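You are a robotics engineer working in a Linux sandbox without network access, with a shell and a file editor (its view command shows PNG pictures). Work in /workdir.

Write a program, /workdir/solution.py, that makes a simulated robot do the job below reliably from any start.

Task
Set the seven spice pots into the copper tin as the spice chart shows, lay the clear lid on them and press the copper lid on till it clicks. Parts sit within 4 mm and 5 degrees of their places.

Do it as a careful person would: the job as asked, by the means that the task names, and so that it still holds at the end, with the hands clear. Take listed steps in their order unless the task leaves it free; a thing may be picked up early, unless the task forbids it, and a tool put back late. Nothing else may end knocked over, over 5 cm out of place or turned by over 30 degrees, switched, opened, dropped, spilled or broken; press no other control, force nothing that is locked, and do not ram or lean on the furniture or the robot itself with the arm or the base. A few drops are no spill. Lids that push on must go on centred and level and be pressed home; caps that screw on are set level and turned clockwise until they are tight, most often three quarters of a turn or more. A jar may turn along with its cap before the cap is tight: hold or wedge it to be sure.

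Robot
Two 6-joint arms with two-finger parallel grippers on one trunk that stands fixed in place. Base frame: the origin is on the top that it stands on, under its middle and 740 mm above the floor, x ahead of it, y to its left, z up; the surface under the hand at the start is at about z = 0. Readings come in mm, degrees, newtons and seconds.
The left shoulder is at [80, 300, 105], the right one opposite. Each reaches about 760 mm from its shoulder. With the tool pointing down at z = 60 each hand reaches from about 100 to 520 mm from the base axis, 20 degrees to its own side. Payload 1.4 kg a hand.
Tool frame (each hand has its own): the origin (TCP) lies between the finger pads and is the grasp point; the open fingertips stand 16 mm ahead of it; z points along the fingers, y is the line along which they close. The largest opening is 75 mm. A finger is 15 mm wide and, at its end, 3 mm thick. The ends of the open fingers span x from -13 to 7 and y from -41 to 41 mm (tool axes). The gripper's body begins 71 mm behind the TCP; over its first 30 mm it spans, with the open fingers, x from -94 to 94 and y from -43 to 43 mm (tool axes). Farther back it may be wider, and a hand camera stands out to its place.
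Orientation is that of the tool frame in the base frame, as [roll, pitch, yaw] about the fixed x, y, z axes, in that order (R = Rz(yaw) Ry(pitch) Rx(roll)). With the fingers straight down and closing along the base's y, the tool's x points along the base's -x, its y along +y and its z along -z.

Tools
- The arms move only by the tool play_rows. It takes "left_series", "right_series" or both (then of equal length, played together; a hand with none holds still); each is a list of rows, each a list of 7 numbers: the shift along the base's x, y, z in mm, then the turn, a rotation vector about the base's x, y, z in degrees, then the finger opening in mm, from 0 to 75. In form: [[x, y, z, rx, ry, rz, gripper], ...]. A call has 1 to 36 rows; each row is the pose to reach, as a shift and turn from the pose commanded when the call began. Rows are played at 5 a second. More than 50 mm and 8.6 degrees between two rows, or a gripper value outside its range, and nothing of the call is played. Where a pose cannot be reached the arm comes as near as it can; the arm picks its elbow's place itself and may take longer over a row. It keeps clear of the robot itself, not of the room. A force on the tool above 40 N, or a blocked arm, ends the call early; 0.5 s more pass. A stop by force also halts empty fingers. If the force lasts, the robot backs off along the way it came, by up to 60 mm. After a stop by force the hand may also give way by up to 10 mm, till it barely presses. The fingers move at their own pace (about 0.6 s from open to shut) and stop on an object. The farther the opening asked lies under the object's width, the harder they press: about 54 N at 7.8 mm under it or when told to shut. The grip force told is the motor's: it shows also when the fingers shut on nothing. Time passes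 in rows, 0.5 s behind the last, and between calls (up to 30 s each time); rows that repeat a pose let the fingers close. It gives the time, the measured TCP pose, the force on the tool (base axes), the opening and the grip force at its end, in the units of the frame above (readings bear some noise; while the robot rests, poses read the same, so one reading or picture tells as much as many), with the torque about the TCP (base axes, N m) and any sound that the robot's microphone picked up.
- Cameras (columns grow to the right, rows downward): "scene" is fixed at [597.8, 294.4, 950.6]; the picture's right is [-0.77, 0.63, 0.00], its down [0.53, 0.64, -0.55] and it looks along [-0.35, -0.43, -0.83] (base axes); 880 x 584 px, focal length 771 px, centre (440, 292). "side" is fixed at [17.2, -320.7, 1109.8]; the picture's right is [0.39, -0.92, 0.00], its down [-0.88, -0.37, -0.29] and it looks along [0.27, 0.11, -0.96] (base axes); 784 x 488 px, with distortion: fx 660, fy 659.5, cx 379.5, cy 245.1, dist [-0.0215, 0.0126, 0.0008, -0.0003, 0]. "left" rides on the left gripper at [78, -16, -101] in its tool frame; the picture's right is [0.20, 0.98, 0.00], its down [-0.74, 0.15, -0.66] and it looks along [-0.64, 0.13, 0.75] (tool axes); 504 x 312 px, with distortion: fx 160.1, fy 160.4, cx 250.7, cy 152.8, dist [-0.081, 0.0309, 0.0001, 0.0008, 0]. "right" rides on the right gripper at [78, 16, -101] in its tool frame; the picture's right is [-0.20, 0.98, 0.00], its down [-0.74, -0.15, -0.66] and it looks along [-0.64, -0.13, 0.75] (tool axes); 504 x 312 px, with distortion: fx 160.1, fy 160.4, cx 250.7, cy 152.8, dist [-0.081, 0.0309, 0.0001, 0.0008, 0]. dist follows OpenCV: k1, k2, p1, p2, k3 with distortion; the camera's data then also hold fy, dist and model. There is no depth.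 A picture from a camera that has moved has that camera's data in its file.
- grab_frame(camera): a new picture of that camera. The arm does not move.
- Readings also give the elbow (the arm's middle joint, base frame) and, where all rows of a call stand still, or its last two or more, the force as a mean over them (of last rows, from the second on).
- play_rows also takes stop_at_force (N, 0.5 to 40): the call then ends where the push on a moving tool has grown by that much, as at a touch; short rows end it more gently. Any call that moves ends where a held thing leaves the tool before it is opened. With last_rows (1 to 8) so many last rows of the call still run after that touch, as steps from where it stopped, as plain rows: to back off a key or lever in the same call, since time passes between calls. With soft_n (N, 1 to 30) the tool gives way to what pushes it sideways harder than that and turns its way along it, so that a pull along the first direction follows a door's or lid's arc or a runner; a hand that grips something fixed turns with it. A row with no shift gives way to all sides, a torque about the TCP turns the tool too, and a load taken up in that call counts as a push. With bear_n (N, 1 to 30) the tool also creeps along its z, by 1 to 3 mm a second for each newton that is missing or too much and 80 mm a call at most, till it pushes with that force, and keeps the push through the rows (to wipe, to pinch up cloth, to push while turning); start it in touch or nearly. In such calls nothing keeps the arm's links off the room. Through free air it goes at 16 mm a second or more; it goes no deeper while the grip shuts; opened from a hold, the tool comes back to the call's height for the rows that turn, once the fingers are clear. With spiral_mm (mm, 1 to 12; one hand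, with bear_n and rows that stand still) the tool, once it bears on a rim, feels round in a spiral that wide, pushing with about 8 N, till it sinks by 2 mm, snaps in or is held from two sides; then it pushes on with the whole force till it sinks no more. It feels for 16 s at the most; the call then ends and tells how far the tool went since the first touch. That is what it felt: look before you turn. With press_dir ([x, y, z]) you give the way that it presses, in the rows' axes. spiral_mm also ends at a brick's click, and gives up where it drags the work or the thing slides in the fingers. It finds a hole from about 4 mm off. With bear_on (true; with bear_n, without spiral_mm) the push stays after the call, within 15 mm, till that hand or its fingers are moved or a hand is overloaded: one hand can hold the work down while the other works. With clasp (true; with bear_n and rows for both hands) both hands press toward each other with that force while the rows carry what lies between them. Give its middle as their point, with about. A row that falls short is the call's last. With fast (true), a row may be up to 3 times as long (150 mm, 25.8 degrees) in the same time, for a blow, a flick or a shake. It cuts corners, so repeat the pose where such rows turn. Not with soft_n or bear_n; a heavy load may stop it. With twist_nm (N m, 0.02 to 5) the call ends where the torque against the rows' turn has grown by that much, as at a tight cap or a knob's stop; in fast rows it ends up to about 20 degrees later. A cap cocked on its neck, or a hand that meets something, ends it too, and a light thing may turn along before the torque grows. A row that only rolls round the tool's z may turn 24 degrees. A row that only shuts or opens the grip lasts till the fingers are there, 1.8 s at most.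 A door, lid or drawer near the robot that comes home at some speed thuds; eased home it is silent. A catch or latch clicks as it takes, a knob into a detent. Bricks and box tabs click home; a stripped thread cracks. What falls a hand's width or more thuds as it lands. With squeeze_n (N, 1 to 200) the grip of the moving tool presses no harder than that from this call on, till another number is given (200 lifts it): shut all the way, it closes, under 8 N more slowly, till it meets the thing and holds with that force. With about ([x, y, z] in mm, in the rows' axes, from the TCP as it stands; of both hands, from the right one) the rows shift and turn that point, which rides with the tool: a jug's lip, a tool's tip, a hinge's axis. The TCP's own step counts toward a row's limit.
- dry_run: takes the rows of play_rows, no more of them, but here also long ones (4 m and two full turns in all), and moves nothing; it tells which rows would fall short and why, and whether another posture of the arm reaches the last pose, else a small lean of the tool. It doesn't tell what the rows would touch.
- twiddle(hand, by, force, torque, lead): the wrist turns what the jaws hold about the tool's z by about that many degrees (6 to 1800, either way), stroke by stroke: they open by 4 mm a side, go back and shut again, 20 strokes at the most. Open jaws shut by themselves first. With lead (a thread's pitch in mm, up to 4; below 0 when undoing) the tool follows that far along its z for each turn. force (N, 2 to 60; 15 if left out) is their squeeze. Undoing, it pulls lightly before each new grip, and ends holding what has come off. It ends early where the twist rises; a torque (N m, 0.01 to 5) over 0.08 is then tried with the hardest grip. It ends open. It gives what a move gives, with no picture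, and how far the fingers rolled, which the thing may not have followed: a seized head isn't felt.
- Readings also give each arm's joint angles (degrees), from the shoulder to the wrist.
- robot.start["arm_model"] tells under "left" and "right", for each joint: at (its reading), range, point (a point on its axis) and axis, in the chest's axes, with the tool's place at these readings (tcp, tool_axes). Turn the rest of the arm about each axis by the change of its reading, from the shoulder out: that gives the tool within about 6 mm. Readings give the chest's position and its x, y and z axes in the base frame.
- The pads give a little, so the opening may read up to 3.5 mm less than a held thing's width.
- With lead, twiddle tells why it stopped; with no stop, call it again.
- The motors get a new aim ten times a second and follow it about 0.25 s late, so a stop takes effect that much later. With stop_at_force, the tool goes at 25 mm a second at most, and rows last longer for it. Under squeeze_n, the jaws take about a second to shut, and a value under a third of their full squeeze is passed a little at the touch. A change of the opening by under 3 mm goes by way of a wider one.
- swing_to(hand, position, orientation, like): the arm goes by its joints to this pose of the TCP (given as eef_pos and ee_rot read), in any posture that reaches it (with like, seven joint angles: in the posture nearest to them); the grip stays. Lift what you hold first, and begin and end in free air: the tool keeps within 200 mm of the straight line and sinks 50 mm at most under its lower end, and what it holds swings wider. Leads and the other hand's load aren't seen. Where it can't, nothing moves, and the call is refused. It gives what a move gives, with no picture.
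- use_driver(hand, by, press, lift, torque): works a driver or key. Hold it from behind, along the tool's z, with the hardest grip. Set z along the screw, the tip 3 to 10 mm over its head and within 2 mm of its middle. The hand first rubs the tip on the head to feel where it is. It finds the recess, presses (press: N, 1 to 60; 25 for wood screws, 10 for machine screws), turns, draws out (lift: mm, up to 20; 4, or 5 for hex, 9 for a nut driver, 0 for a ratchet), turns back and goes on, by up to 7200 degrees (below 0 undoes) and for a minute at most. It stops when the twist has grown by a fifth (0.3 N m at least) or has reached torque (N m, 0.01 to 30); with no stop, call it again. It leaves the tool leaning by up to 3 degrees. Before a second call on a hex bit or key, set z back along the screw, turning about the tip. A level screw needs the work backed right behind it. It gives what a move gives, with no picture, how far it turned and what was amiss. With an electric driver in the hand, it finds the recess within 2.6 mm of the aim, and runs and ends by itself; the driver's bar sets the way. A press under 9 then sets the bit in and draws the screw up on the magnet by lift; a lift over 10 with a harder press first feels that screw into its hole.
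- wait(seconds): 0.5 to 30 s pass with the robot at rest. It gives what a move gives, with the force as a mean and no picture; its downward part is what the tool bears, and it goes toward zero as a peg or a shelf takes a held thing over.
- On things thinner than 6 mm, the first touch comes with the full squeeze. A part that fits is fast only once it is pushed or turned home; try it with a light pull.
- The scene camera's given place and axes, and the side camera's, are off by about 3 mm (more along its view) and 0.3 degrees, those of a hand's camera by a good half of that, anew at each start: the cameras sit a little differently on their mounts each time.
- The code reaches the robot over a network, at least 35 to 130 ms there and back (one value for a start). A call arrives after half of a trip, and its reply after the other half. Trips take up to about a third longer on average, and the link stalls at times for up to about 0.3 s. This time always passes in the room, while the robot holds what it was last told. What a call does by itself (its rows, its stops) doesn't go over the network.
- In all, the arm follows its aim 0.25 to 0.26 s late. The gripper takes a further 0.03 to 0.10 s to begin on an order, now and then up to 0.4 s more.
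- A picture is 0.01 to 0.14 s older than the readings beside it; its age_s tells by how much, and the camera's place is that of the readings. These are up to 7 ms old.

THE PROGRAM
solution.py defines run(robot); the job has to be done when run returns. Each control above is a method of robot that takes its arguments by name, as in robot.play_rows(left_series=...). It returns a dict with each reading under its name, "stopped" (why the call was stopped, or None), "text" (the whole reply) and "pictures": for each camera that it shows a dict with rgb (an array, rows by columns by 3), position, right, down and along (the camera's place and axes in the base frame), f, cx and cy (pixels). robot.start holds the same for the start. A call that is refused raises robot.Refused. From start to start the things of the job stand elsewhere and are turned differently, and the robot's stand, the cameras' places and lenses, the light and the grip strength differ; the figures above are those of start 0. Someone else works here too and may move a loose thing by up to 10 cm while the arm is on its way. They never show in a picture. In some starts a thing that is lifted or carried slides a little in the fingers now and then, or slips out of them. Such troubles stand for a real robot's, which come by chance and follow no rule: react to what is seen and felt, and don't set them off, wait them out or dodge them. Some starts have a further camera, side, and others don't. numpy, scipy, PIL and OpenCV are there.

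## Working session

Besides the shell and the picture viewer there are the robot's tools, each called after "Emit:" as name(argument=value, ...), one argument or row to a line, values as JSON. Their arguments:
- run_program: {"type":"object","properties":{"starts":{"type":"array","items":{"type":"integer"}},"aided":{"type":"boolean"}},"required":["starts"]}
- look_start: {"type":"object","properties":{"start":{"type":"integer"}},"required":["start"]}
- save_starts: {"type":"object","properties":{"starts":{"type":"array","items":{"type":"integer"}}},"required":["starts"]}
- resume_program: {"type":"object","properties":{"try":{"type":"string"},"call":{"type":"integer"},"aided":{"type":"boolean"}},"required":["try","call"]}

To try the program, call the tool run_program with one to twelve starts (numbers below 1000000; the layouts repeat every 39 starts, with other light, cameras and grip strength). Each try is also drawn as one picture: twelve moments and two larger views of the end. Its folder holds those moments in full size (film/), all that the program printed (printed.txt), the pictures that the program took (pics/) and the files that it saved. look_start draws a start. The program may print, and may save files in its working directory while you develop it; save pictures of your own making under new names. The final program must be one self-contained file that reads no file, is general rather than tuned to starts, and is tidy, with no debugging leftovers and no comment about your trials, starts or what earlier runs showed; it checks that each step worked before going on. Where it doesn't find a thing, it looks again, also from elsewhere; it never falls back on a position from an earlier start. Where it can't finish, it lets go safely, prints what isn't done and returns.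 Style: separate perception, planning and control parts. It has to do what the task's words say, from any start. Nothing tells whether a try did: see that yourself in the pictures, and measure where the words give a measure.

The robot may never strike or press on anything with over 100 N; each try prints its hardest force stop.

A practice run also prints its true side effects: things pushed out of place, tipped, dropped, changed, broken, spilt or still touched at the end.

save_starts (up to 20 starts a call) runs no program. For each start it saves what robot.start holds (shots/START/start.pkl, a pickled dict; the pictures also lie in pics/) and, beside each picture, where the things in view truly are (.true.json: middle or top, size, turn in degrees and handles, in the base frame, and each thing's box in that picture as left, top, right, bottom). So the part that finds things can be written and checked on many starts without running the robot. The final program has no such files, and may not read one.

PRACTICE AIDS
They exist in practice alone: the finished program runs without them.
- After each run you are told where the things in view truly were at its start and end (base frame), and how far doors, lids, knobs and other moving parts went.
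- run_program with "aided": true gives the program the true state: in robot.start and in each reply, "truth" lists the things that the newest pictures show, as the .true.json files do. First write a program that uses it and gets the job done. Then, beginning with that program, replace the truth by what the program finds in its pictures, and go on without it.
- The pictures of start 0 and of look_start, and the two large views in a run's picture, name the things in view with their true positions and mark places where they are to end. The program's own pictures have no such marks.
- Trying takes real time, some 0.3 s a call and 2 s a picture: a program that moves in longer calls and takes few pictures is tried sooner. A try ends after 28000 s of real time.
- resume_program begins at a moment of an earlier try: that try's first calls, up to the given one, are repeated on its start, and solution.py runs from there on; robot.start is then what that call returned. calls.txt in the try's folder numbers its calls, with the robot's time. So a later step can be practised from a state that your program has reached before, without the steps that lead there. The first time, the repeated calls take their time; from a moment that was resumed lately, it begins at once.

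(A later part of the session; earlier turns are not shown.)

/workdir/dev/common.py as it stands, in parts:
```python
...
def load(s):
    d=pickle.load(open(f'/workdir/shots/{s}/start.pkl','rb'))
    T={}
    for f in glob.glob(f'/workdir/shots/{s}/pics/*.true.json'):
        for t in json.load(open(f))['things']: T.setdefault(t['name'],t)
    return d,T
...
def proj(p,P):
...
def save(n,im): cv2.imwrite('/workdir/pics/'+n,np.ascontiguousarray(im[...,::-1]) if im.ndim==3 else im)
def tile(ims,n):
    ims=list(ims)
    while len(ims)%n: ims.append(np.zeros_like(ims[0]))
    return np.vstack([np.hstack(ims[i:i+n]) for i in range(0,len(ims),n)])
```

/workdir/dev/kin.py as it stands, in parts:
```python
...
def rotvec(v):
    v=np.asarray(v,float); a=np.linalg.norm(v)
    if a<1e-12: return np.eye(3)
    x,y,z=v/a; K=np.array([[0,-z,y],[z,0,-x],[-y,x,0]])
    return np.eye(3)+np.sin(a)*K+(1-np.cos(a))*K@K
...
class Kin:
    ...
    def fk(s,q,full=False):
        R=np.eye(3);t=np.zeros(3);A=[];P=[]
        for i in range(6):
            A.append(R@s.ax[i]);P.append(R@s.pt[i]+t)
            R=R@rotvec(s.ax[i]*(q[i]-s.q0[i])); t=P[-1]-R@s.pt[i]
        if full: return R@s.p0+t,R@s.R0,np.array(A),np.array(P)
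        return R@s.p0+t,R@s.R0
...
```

```bash
cd /workdir/dev; cat > cal.py <<'E'
from kin import *; from common import *
import sys
from scipy import ndimage as ndi
np.set_printoptions(precision=2,suppress=True,linewidth=200)
def finger_hulls(w):
    H=[]
    for sg in(1,-1):
        f=[(x,sg*(w/2+y),z) for z,x0,t in((17,-3,3),(-12,-28,10),(-52,-70,28),(-66,-94,28)) for x in(x0,8) for y in(0,t)]
        H+= [np.array(f[:8]),np.array(f[4:])]
    H.append(np.array([(x,y,z) for x in(-94,8) for y in(-50,50) for z in(-62,-110)]))
    return H
def mask_of(p,tp,tR,w):
    m=np.zeros(p['rgb'].shape[:2],np.uint8)
    for h in finger_hulls(w):
        cv2.fillConvexPoly(m,cv2.convexHull(proj(p,h@tR.T+tp).round().astype(np.int32)),1)
    return cv2.dilate(m,np.ones((7,7),np.uint8))
def moved(p,x,about):
    R=rotvec(x[3:]); q=dict(p); q['position']=R@(p['position']-about)+about+x[:3]
    for k in('right','down','along'): q[k]=R@p[k]
    return q
def rings(T,rt=89.8,rp=27.2):
    P=[];Tn=[];K=[];ID=[]
    for i,t in enumerate(T):
        if 'pot' in t['name'] and not t['tilt']: r,n,k=rp,40,0
        elif 'tin' in t['name']: r,n,k=rt,120,1
        else: continue
        a=np.arange(n)*2*np.pi/n; e=np.c_[np.cos(a),np.sin(a),0*a]
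        P.append(np.r_[t['centre'][:2],t['foot_top_z'][1]]+r*e);Tn.append(e);K+=[k]*n;ID+=[i]*n
    return np.vstack(P),np.vstack(Tn),np.array(K),np.array(ID)
def samp(im,uv): return ndi.map_coordinates(im,[uv[...,1],uv[...,0]],order=1,mode='nearest')
def geom(p,P,E,m):
    uv=proj(p,P); t=proj(p,P+0.1*np.cross([0,0,1],E))-uv; o=proj(p,P+0.1*E)-uv
    n=np.c_[t[:,1],-t[:,0]]; n/=np.linalg.norm(n,axis=1)[:,None]; n*=np.sign((n*o).sum(1))[:,None]
    d=P-p['position']
    ok=(d@p['along']>0.45*np.linalg.norm(d,axis=1))&(uv>4).all(1)&(uv<[499,307]).all(1)&(samp(m.astype(np.float32),uv)<0.1)
    return uv,n,ok
def fit(l):
    cam=l['cam'];p=l['out']['pictures'][cam];L=l['last']
    tp=np.array(L[cam+'_eef_pos']);tR=Rot.from_euler('xyz',L[cam+'_ee_rot'],degrees=True).as_matrix()
    m=mask_of(p,tp,tR,L[cam+'_gripper_width']); P,E,K,ID=rings(l['out']['truth'])
    g=p['rgb'][...,2].astype(np.float32); lg=ndi.gaussian_filter(np.log(g+15),1)
    gy,gx=np.gradient(lg); c=(gx+1j*gy)**2/(gx*gx+gy*gy+0.04**2); cr=ndi.gaussian_filter(c.real,2);ci=ndi.gaussian_filter(c.imag,2)
    def sc(x):
        uv,n,ok=geom(moved(p,x,tp),P[::2],E[::2],m); z=(n[:,0]+1j*n[:,1])**2
        return ((samp(cr,uv)*z.real+samp(ci,uv)*z.imag)*ok).sum()
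    rng=np.random.default_rng(0); mu=np.zeros(6); C=np.diag([6,6,6,.04,.04,.04])**2
    for it in range(8):
        X=rng.multivariate_normal(mu,C,120); s=np.array([sc(x) for x in X]); b=X[np.argsort(-s)[:14]]; C=0.7*(b-mu).T@(b-mu)/14+0.1*C; mu=b.mean(0)
    x=mu
    for W in(5,4,3,2,2):
        q=moved(p,x,tp); uv,n,ok=geom(q,P,E,m); s=np.arange(-W-4,W+4.01,.25)
        pr=samp(g,uv[:,None]+s[None,:,None]*n[:,None])
        r=np.where(K[:,None]==0,-ndi.gaussian_filter1d(pr,3,axis=1,order=2)*16,-ndi.gaussian_filter1d(pr,3,axis=1,order=1)*4)[:,16:-16]
        j=r.argmax(1); off=s[16:-16][j]; ok&=(r.max(1)>3)&(j>0)&(j<r.shape[1]-1)
        Jm=np.stack([((proj(moved(p,x+d*1e-4,tp),P)-uv)*n).sum(1)/1e-4 for d in np.eye(6)],1)[ok]; e=off[ok]; dx=np.zeros(6)
        for k in range(8):
            w=1/(1+((e-Jm@dx)/(0.2*W))**2); A=Jm.T@(Jm*w[:,None])+np.diag([.001]*3+[10]*3); dx=np.linalg.solve(A,Jm.T@(w*e))
        x=x+dx
    Jr=np.stack([((proj(q,P+0.01*E*(K==k)[:,None])-uv)*n).sum(1)/.01 for k in(0,1)]+[((proj(q,P+0.01*np.array([0,0,1])*(K==1)[:,None])-uv)*n).sum(1)/.01,(K==1)*1.,n[:,0],n[:,1]],1)[ok]
    return dict(x=x,q=np.radians(L[cam+'_joint angles'])[J],tp=tp,tR=tR,res=np.median(np.abs(e-Jm@dx)),n=ok.sum(),cam=cam,sd=np.sqrt(np.diag(np.linalg.inv(A))),lin=(Jm,Jr,e,w)),uv,ok,m
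if __name__=='__main__':
  out={}
  for run in sys.argv[1:]:
    st,log=pickle.load(open(f'../runs/{run}/log.pkl','rb')); ims=[]; out[run]=[]
    for i,l in enumerate(log[2:]):
        f,uv,ok,m=fit(l); out[run].append(f)
        if i%3==0: print(i,f['cam'][0],np.degrees(f['q']).round(),f['x'][:3]@f['tR'],np.degrees(f['x'][3:])@f['tR'],round(f['res'],2),f['n'])
        if i%12==3:
            im=cv2.resize(l['out']['pictures'][l['cam']]['rgb']+(m[...,None]*np.array([0,0,25])).astype(np.uint8),None,fx=1.5,fy=1.5)
            for u in uv[ok]: cv2.circle(im,tuple(((u+.5)*1.5-.5).round().astype(int)),0,(0,255,0))
            ims.append(im)
  save('a.png',tile(ims,2)); pickle.dump(out,open('cal.pkl','wb'))
E
time timeout 300 python3 cal.py 010_start10 010_start13; python3 -c "
import pickle
for r in (10,13):
  st,log=pickle.load(open(f'../runs/010_start{r}/log.pkl','rb'))
  print([[ (round(l['last']['clock']),t['centre'][:2]) for t in l['out']['truth'] if 'tin' in t['name']] for l in log[:8]])
"
```

```text
0 r [ 40.  32.  64.  82. 105.  82.] [-3.04  1.52 -1.91] [ 1.2  -0.32  2.92] 0.22 140
3 r [ 67.   7.  98.  65. 100.  73.] [-2.58 -4.51 -0.43] [ 1.04 -0.62  3.24] 0.24 198
6 r [ 31. -22. 122.  65.  81. -37.] [ 5.05  0.37 -1.29] [-0.2   0.29  2.74] 0.28 309
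9 r [24. 15. 90. 76. 92. 80.] [-4.32  1.3  -2.84] [ 0.89 -0.46  3.32] 0.24 111
12 r [ 48.  -5. 113.  67.  91.  28.] [ 2.51 -2.89 -2.67] [1.02 0.11 3.1 ] 0.25 172
15 r [ 61.  15.  93.  76.  81. -59.] [ 9.01  3.54 -3.57] [0.   0.91 2.97] 0.25 200
18 r [ 29.  29.  65.  72.  83. -20.] [ 4.42 -0.91 -4.44] [0.42 0.61 3.07] 0.25 131
21 r [ 70.  18.  91.  66.  93. -32.] [ 8.55  1.28 -2.46] [0.18 1.5  3.28] 0.23 124
24 l [ 46.  24.  84.  79.  86. -20.] [6.   8.33 1.02] [2.21 3.76 0.09] 0.25 154
27 l [ 46.  23.  83.  69. 107.  57.] [-4.26 10.9   7.81] [-2.78  3.41  2.01] 0.21 94
30 l [ 63.  14.  86.  75.  93. -35.] [14.47  4.94  7.36] [3.39 2.78 0.86] 0.23 156
33 l [59. 14. 91. 64. 86. 18.] [ 4.71 17.14  4.96] [-0.76  4.03  0.36] 0.25 212
36 l [58. 23. 81. 73. 85. 17.] [ 3.64 15.91  4.24] [-0.57  3.71  0.3 ] 0.25 200
39 l [71. 27. 65. 68. 95. 36.] [ 5.46 19.77  8.77] [-1.89  4.25  1.7 ] 0.27 258
42 l [65. 20. 87. 61. 86.  7.] [ 18.85  11.92 -12.18] [ 4.86 -6.1  -1.11] 0.26 108
45 l [ 28.   2. 110.  62.  77. -59.] [6.21 0.09 2.13] [ 3.24  0.56 -0.08] 0.24 115
0 r [ 40.  31.  64.  82. 105.  83.] [-0.96  4.77  0.79] [-0.95 -0.71  2.38] 0.24 172
3 r [ 67.   7.  98.  65. 100.  73.] [0.56 5.61 2.08] [-0.84 -1.26  1.96] 0.25 202
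6 r [ 30. -22. 121.  65.  81. -37.] [-6.6   1.53  1.63] [ 1.44 -1.25  1.25] 0.29 303
9 r [25. 15. 91. 76. 92. 80.] [-1.99  2.92  0.57] [-1.59 -0.83  1.98] 0.23 126
12 r [ 48.  -5. 114.  67.  91.  27.] [-3.76  4.83  3.24] [ 0.11 -2.13  1.63] 0.23 137
15 r [ 61.  15.  93.  76.  81. -59.] [-6.46 -0.87  4.33] [ 1.78 -0.3   1.8 ] 0.25 174
18 r [ 28.  28.  65.  72.  82. -20.] [-3.79  1.79  0.08] [ 1.55 -1.84  1.49] 0.25 201
21 r [ 70.  18.  91.  67.  93. -32.] [-6.56  2.55  4.41] [ 1.53 -0.29  2.08] 0.27 155
24 l [ 46.  25.  82.  79.  85. -20.] [-0.29 -4.45  3.08] [-1.13 -0.93 -1.97] 0.25 141
27 l [ 46.  24.  84.  69. 107.  57.] [ 5.25 -3.33 -0.1 ] [ 0.55 -1.22 -2.11] 0.24 143
30 l [ 63.  14.  86.  75.  93. -35.] [-1.02 -5.31  2.98] [-1.19 -0.73 -2.11] 0.27 223
33 l [59. 15. 91. 64. 86. 18.] [ 2.24 -3.72  3.26] [-0.31 -1.37 -1.87] 0.24 169
36 l [58. 23. 81. 73. 85. 16.] [ 2.25 -4.28  3.7 ] [-0.28 -1.43 -1.8 ] 0.24 162
39 l [71. 28. 64. 69. 95. 36.] [ 3.38 -6.39  1.42] [ 0.28 -0.49 -1.85] 0.25 169
42 l [66. 20. 87. 61. 86.  8.] [ 2.11 -5.1   4.02] [-0.34 -1.36 -1.61] 0.25 136
45 l [ 28.   1. 111.  62.  77. -59.] [ 0.53 -3.5   0.53] [-1.43 -0.1  -1.48] 0.26 188
[[(4, [290.0, 0.0])], [(4, [290.0, 0.0])], [(9, [290.0, 0.0])], [(12, [290.0, 0.0])], [(14, [290.0, 0.0])], [(18, [243.0, -69.0])], [(20, [243.0, -69.0])], [(22, [243.0, -69.0])]]
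[[(5, [290.0, 0.0])], [(5, [290.0, 0.0])], [(9, [290.0, 0.0])], [(12, [290.0, 0.0])], [(14, [290.0, 0.0])], [(18, [290.0, 0.0])], [(20, [290.0, 0.0])], [(23, [290.0, 0.0])]]
real	0m33.567s
user	0m33.544s
sys	0m0.154s
```

View /workdir/pics/a.png

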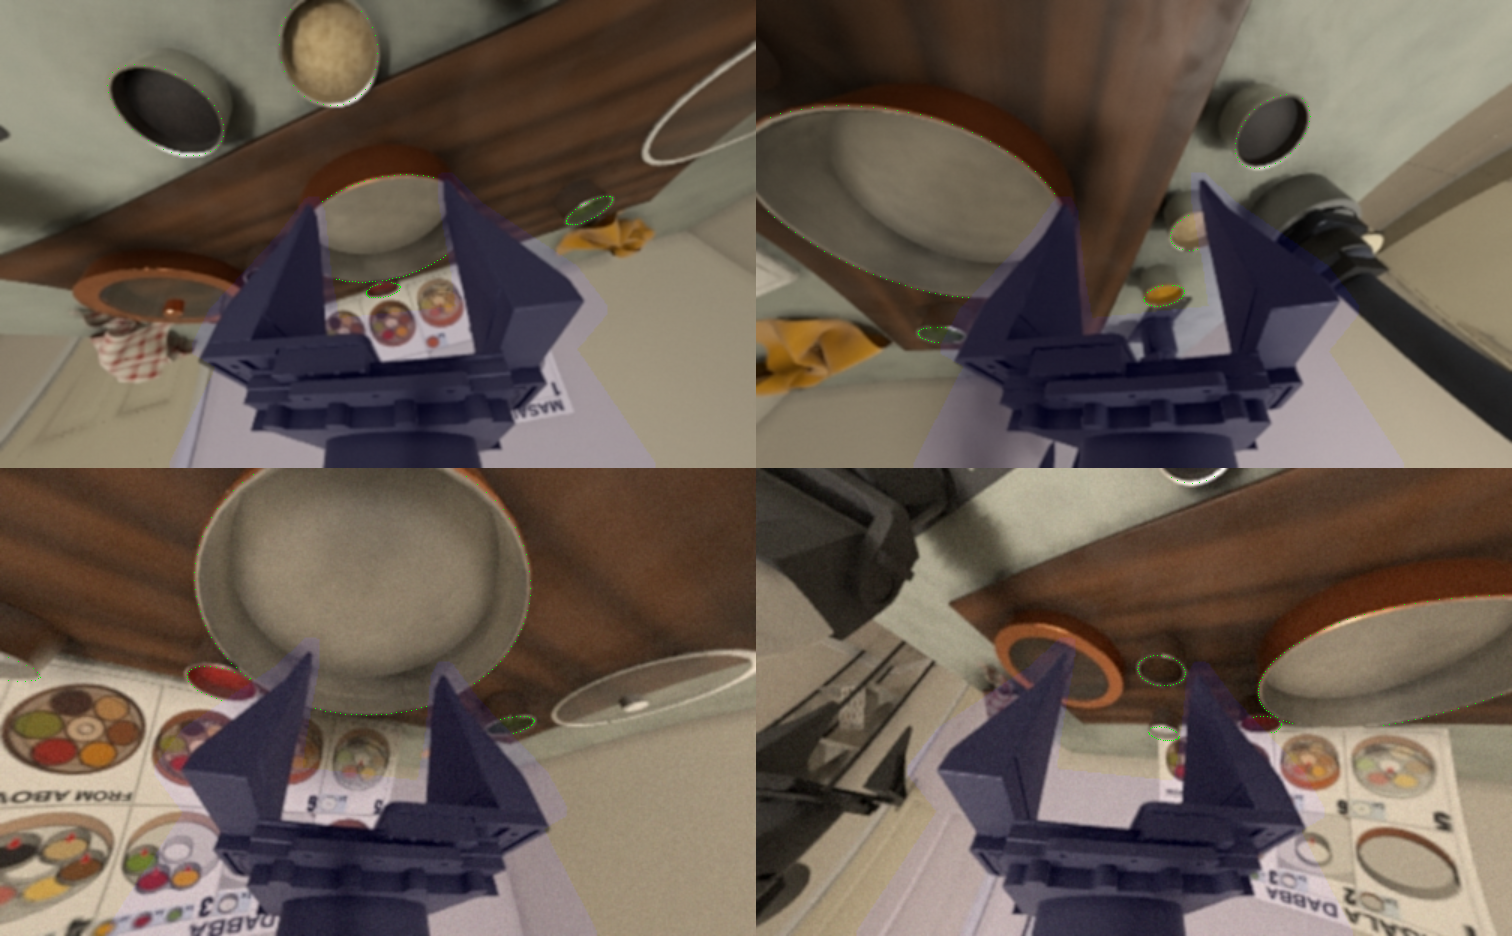

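```bash
cd /workdir/dev; cat > cal2.py <<'E'
from kin import *; from common import *
np.set_printoptions(precision=2,suppress=True,linewidth=200)
out=pickle.load(open('cal.pkl','rb'))
# shared dimension parameters
A=0;b=0
for run,F in out.items():
  for hand in('right','left'):
    A1=0;b1=0
    for f in F:
        if f['cam']!=hand: continue
        Jm,Jr,e,w=f['lin']; s=np.sqrt(w)[:,None]; Q=np.linalg.qr(Jm*s)[0]; B=Jr*s-Q@(Q.T@(Jr*s)); A1=A1+B.T@B; b1=b1+B.T@(e*s[:,0])
    print(run,hand,'rp,rt,zt,bias,cx,cy',np.linalg.solve(A1,b1)); A=A+A1;b=b+b1
dim=np.linalg.solve(A,b); print(dim)
for run,F in out.items():
  st,log=pickle.load(open(f'../runs/{run}/log.pkl','rb'))
  for hand in('right','left'):
    k=Kin(st,hand); G=[f for f in F if f['cam']==hand and f['n']>110]
    print(run,hand,'fk err',np.abs([k.fk(f['q'])[0]-f['tp'] for f in G]).max(0))
    for model in('off','off+mount','off+mount+sag','off+mount+sag+base'):
        M=[];Y=[];Ws=[]
        for f in G:
            Jm,Jr,e,w=f['lin']; Hh=Jm.T@(Jm*w[:,None]); x=f['x']-np.linalg.solve(Hh,Jm.T@(w*(Jr@dim)))
            p,R,Ax,P=k.fk(f['q'],True); Jq=np.vstack([np.cross(Ax,p-P).T,Ax.T]); c=[Jq*0.03]
            if 'mount' in model: c.append(np.block([[R*2,R*0],[R*0,R*0.004]]))
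            if 'sag' in model:
                com=p+R@[-45,0,-100]; tau=np.einsum('ij,ij->i',Ax,np.cross(com-P,[0,0,-1]))/300
                c.append(Jq*tau*0.03)
            if 'base' in model: c.append(np.block([[np.eye(3)*3,np.cross(np.eye(3),p-P[0]).T*0.01],[np.zeros((3,3)),np.eye(3)*0.01]]))
            M.append(np.hstack(c));Y.append(x);Ws.append(np.linalg.inv(np.linalg.inv(Hh)*1.0+np.diag([.5]*3+[.002]*3)**2))
        th=np.linalg.solve(sum(m.T@w@m for m,w in zip(M,Ws))+np.eye(M[0].shape[1]),sum(m.T@w@y for m,w,y in zip(M,Ws,Y)))
        r=np.array([y-m@th for m,y in zip(M,Y)]); r[:,3:]*=57.3
        print('  ',model,'rms',np.sqrt((r**2).mean(0)),'th',th)
E
timeout 100 python3 cal2.py
```

```text
010_start10 right rp,rt,zt,bias,cx,cy [-0.13 -0.52  0.12  0.33 -0.39 -0.27]
010_start10 left rp,rt,zt,bias,cx,cy [-0.07 -0.54  0.03  0.25 -0.12 -0.19]
010_start13 right rp,rt,zt,bias,cx,cy [-0.14 -0.35  0.04  0.24 -0.21 -0.84]
010_start13 left rp,rt,zt,bias,cx,cy [-0.02 -0.51  0.27  0.24 -0.24 -0.57]
[-0.1  -0.5   0.09  0.29 -0.24 -0.53]
010_start10 right fk err [0.47 0.47 0.43]
   off rms [1.58 2.04 0.87 0.24 0.23 0.22] th [-0.25 -0.27  0.1   0.54  0.43  1.59]
   off+mount rms [1.03 1.39 0.84 0.23 0.2  0.21] th [-0.35 -0.1   0.72 -0.28  0.37  1.45  0.57  0.45 -3.36  0.1   0.61  0.15]
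   off+mount+sag rms [1.05 1.39 0.86 0.23 0.19 0.21] th [-0.35 -0.23  0.74 -0.27  0.38  1.45  0.49  0.45 -3.23  0.04  0.65  0.15  0.    0.08 -0.01  0.09  0.53 -0.02]
   off+mount+sag+base rms [0.72 0.65 0.47 0.15 0.16 0.2 ] th [-0.01 -0.45  0.72 -0.03  0.11  1.79  0.49  0.31 -1.66  0.37  0.23  0.21  0.    0.25  0.05  0.8   1.33 -0.02  1.84 -0.64  0.3  -0.09 -1.06 -0.  ]
010_start10 left fk err [0.44 0.4  0.51]
   off rms [1.23 2.57 1.4  0.26 0.35 0.8 ] th [-1.22  1.4  -0.92  2.03 -0.66 -1.54]
   off+mount rms [1.24 2.1  1.32 0.25 0.31 0.81] th [-1.17  1.33 -1.43  2.66 -0.81 -1.46 -0.13  0.92  2.36 -1.38 -0.58  0.11]
   off+mount+sag rms [1.18 2.01 1.36 0.3  0.28 0.81] th [-1.18  1.23 -1.45  2.81 -0.79 -1.47 -0.13  0.86  3.3  -1.18 -0.69  0.12  0.    0.06 -0.2   1.21  0.78  0.07]
   off+mount+sag+base rms [0.82 0.67 0.59 0.19 0.29 0.77] th [-0.61  0.36  0.15  2.23 -1.34 -0.88  0.16  0.15 -0.23 -0.55 -0.72  0.1   0.   -0.02 -0.23  0.95  1.13  0.07  4.68 -0.33 -1.76  1.16 -1.88  0.2 ]
010_start13 right fk err [0.58 0.26 0.47]
   off rms [1.57 2.31 1.37 0.27 0.42 0.27] th [ 0.27 -0.18  0.38 -1.01  0.34  1.27]
   off+mount rms [1.05 1.4  1.38 0.33 0.33 0.22] th [ 0.25 -0.35  0.49 -0.93  0.21  1.26 -1.03 -0.06  0.62  1.71 -0.49  0.17]
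   off+mount+sag rms [0.92 1.36 1.21 0.34 0.32 0.21] th [ 0.27 -0.89  0.81 -0.89  0.24  1.29 -1.19 -0.09  1.27  1.47 -0.14  0.18  0.    0.39 -0.38  1.02  0.43  0.03]
   off+mount+sag+base rms [0.82 0.61 0.42 0.16 0.24 0.18] th [-0.07  0.04  0.15 -1.02 -0.09  1.02 -1.17 -0.24  0.48  0.58  0.05  0.16  0.    0.17  0.13  0.24  0.91  0.02 -1.03 -0.15 -0.17 -0.22 -1.78 -0.02]
010_start13 left fk err [0.42 0.47 0.36]
   off rms [1.2  1.39 2.13 0.2  0.34 0.18] th [ 0.49 -0.51  0.99 -0.95  0.3   1.46]
   off+mount rms [1.15 0.82 1.82 0.22 0.34 0.19] th [ 0.42 -0.25  0.84 -1.02  0.28  1.37  1.13 -0.12 -0.9   0.04 -0.74 -0.17]
   off+mount+sag rms [0.93 0.81 1.2  0.18 0.32 0.18] th [ 0.41 -1.22  1.65 -1.06  0.26  1.36  0.81 -0.24 -0.26 -0.54 -0.41 -0.16  0.    0.67 -0.8   1.12  1.48 -0.  ]
   off+mount+sag+base rms [0.59 0.51 0.7  0.17 0.27 0.17] th [-0.01 -0.21  0.3  -0.72 -0.07  1.02  0.7  -0.25 -0.19  0.02 -0.01 -0.11  0.    0.15 -0.12  0.7   1.55 -0.02 -1.42  0.33 -0.57  0.68 -0.99  0.  ]
```

```bash
cd /workdir/dev; cat > prof.py <<'E'
from cal import *
out=pickle.load(open('cal.pkl','rb'))
spec={'pot':(10,35,15,42),'tin':(78,98,-4,52),'clear':(72,92,-4,12),'window':(65,100,-4,36),'clearK':(0,22,-2,24),'windowK':(0,22,20,48)}
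acc={k:[0,0,0] for k in spec}; crops=[]
for run,F in out.items():
    st,log=pickle.load(open(f'../runs/{run}/log.pkl','rb'))
    for l,f in zip(log[2:],F):
        if f['n']<130: continue
        p=moved(l['out']['pictures'][l['cam']],f['x'],f['tp']); m=mask_of(l['out']['pictures'][l['cam']],f['tp'],f['tR'],75).astype(np.float32)
        for t in l['out']['truth']:
            for k,(r0,r1,z0,z1) in spec.items():
                if k.rstrip('K') not in t['name'] or t['tilt']: continue
                c=np.r_[t['centre'][:2],t['foot_top_z'][0]]; D=np.linalg.norm(c-p['position'])
                if D>(260 if k=='pot' else 340): continue
                g=np.log(p['rgb'][...,0 if 'window' in k else 2].astype(np.float32)+15)
                z,r,a=np.meshgrid(np.arange(z1,z0,-.5),np.arange(r0,r1,.5),np.arange(48)*np.pi/24,indexing='ij')
                P=c+np.stack([r*np.cos(a),r*np.sin(a),z],-1); uv=proj(p,P)
                ok=((uv>2).all(-1)&(uv<[501,309]).all(-1)&(samp(m,uv)<.1)&((P-p['position'])@p['along']>50)).all((0,1))
                G=np.gradient(samp(g,uv),axis=1)*ok
                acc[k][0]+=G.sum(2);acc[k][1]+=ok.sum()
                if 'K' in k and ok.all(): 
                    u=proj(p,c+[0,0,z1-12]); crops.append((k,(c-p['position'])@p['along'],cv2.resize(cv2.getRectSubPix(p['rgb'],(60,60),tuple(map(float,u))),(240,240),interpolation=cv2.INTER_CUBIC)))
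ims=[]
for k,(r0,r1,z0,z1) in spec.items():
    G=acc[k][0]/acc[k][1]
    for sg in(1,-1):
        H=sg*G; pk=np.argwhere((H==ndi.maximum_filter(H,9))&(H>0.2*np.abs(G).max()))
        print(k,sg,[(r0+j/2,z1-i/2,round(float(H[i,j]),3)) for i,j in pk.tolist()])
    im=np.full((480,290),128,np.uint8); w=cv2.resize((128+127*G/np.abs(G).max()).astype(np.uint8),None,fx=4,fy=4); im[:w.shape[0],:w.shape[1]]=w; ims.append(im)
top=cv2.cvtColor(tile(ims,6),cv2.COLOR_GRAY2RGB)
cr=np.hstack([c[2] for k in('clearK','windowK') for c in sorted([c for c in crops if c[0]==k],key=lambda c:c[1])[:3]])
save('a.png',np.vstack([top,np.pad(cr,((0,0),(0,top.shape[1]-cr.shape[1]),(0,0)))]))
E
timeout 200 python3 prof.py
cat > col.py <<'E'
from cal import *
import collections
D=collections.defaultdict(list)
def add(p,t,src,m=None):
    c=np.r_[t['centre'][:2],t['centre'][2]+18]; v=p['position']-c; d=np.linalg.norm(v)
    if v[2]/d<0.55 or t['tilt']: return
    c[:2]+=v[:2]/v[2]*4
    a=np.arange(30)*2.4; r=np.sqrt(np.arange(30)/30)*11; uv=proj(p,c+np.c_[r*np.cos(a),r*np.sin(a),0*a])
    if (uv<1).any() or (uv>np.array(p['rgb'].shape[1::-1])-2).any() or -v@p['along']<.4*d or (m is not None and samp(m,uv).max()>0): return
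    col=np.median([samp(p['rgb'][...,i],uv) for i in range(3)],1); D[t['name']].append((src,col))
for s in range(39):
    d,T=load(s)
    for cam in('scene','side'):
        for t in json.load(open(f'/workdir/shots/{s}/pics/000_{cam}.true.json'))['things']:
            if 'pot' in t['name'] and 'box' in t: add(d['pictures'][cam],t,0)
for run,F in pickle.load(open('cal.pkl','rb')).items():
    st,log=pickle.load(open(f'../runs/{run}/log.pkl','rb'))
    for l,f in zip(log[2:],F):
        p=l['out']['pictures'][l['cam']]; m=mask_of(p,f['tp'],f['tR'],75)
        for t in l['out']['truth']:
            if 'pot' in t['name']: add(moved(p,f['x'],f['tp']),t,1,m)
for n,v in D.items():
  for src in(0,1):
    c=np.log(np.array([x[1] for x in v if x[0]==src])+10.); f=np.c_[c[:,0]-c[:,1],c[:,1]-c[:,2],c[:,1]]
    print(n,src,len(f),*[np.percentile(f[:,i],[8,50,92]) for i in range(3)])
# mast
def tri(obs):
    from scipy.optimize import least_squares
    return least_squares(lambda X:np.concatenate([proj(load(s)[0]['pictures'][c],X)-uv for s,c,uv in obs]),[0,0,100]).x
def ray_y0(s,c,uv):
    p=load(s)[0]['pictures'][c]; d=p['along']+p['right']*(uv[0]-p['cx'])/p['f']+p['down']*(uv[1]-p['cy'])/p['f']; return p['position']-d*p['position'][1]/d[1]
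print([ray_y0(1,'scene',u) for u in((592,412),(606,378),(640,368),(860,245))],[ray_y0(0,'scene',u) for u in((628,300),(648,252),(797,0))])
E
timeout 200 python3 col.py
```

```text
pot 1 [(25.5, 35.5, 0.153)]
pot -1 [(28.5, 36.5, 0.112)]
tin 1 []
tin -1 [(90.0, 46.0, 0.153)]
clear 1 [(79.5, 4.0, 0.258)]
clear -1 [(85.5, 4.0, 0.272)]
window 1 [(73.5, 26.0, 0.097)]
window -1 [(94.0, 26.0, 0.099)]
clearK 1 []
clearK -1 []
windowK 1 [(11.0, 27.0, 0.015)]
windowK -1 [(18.5, 47.0, 0.017), (12.0, 42.0, 0.064), (0.5, 37.0, 0.014), (5.5, 35.5, 0.025), (2.5, 29.5, 0.014)]
salt pot 0 60 [0.02 0.06 0.09] [0.06 0.09 0.14] [4.46 5.2  5.34]
salt pot 1 18 [0.03 0.05 0.07] [0.06 0.1  0.12] [4.66 5.21 5.47]
turmeric pot 0 65 [0.27 0.35 0.38] [0.7  1.18 1.24] [4.55 4.83 5.  ]
turmeric pot 1 9 [0.34 0.37 0.4 ] [1.24 1.26 1.29] [4.61 4.89 5.02]
chilli pot 0 67 [0.26 0.97 1.04] [0.11 0.17 0.2 ] [3.62 3.87 4.05]
chilli pot 1 22 [0.99 1.02 1.07] [0.15 0.19 0.26] [3.24 3.63 4.03]
fennel pot 0 61 [-0.15 -0.11 -0.07] [0.55 0.7  0.76] [4.4  4.58 4.76]
fennel pot 1 12 [-0.15 -0.1  -0.06] [0.51 0.7  0.73] [4.33 4.52 4.74]
dry mango pot 0 65 [0.13 0.18 0.2 ] [0.28 0.33 0.35] [4.51 4.92 5.08]
dry mango pot 1 12 [0.14 0.16 0.18] [0.3  0.32 0.34] [4.93 5.05 5.17]
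cumin pot 0 66 [0.06 0.32 0.38] [0.09 0.36 0.42] [3.62 4.03 4.6 ]
cumin pot 1 22 [0.29 0.32 0.36] [0.32 0.38 0.42] [3.36 3.62 4.15]
mustard pot 0 56 [0.06 0.12 0.15] [0.05 0.1  0.15] [3.53 3.83 4.5 ]
mustard pot 1 29 [0.07 0.1  0.15] [0.07 0.08 0.14] [3.14 3.83 4.24]
[array([-3.93,  0.  , 23.71]), array([ -5.94,   0.  , 123.94]), array([-41.91,   0.  , 200.5 ]), array([-157.83,    0.  ,  546.15])] [array([ 7.25,  0.  , 22.84]), array([  1.62,   0.  , 133.51]), array([-110.75,    0.  ,  464.61])]/workdir/dev/prof.py:25: RuntimeWarning: invalid value encountered in divide
  G=acc[k][0]/acc[k][1]
/workdir/dev/prof.py:29: RuntimeWarning: invalid value encountered in cast
  im=np.full((480,290),128,np.uint8); w=cv2.resize((128+127*G/np.abs(G).max()).astype(np.uint8),None,fx=4,fy=4); im[:w.shape[0],:w.shape[1]]=w; ims.append(im)
```

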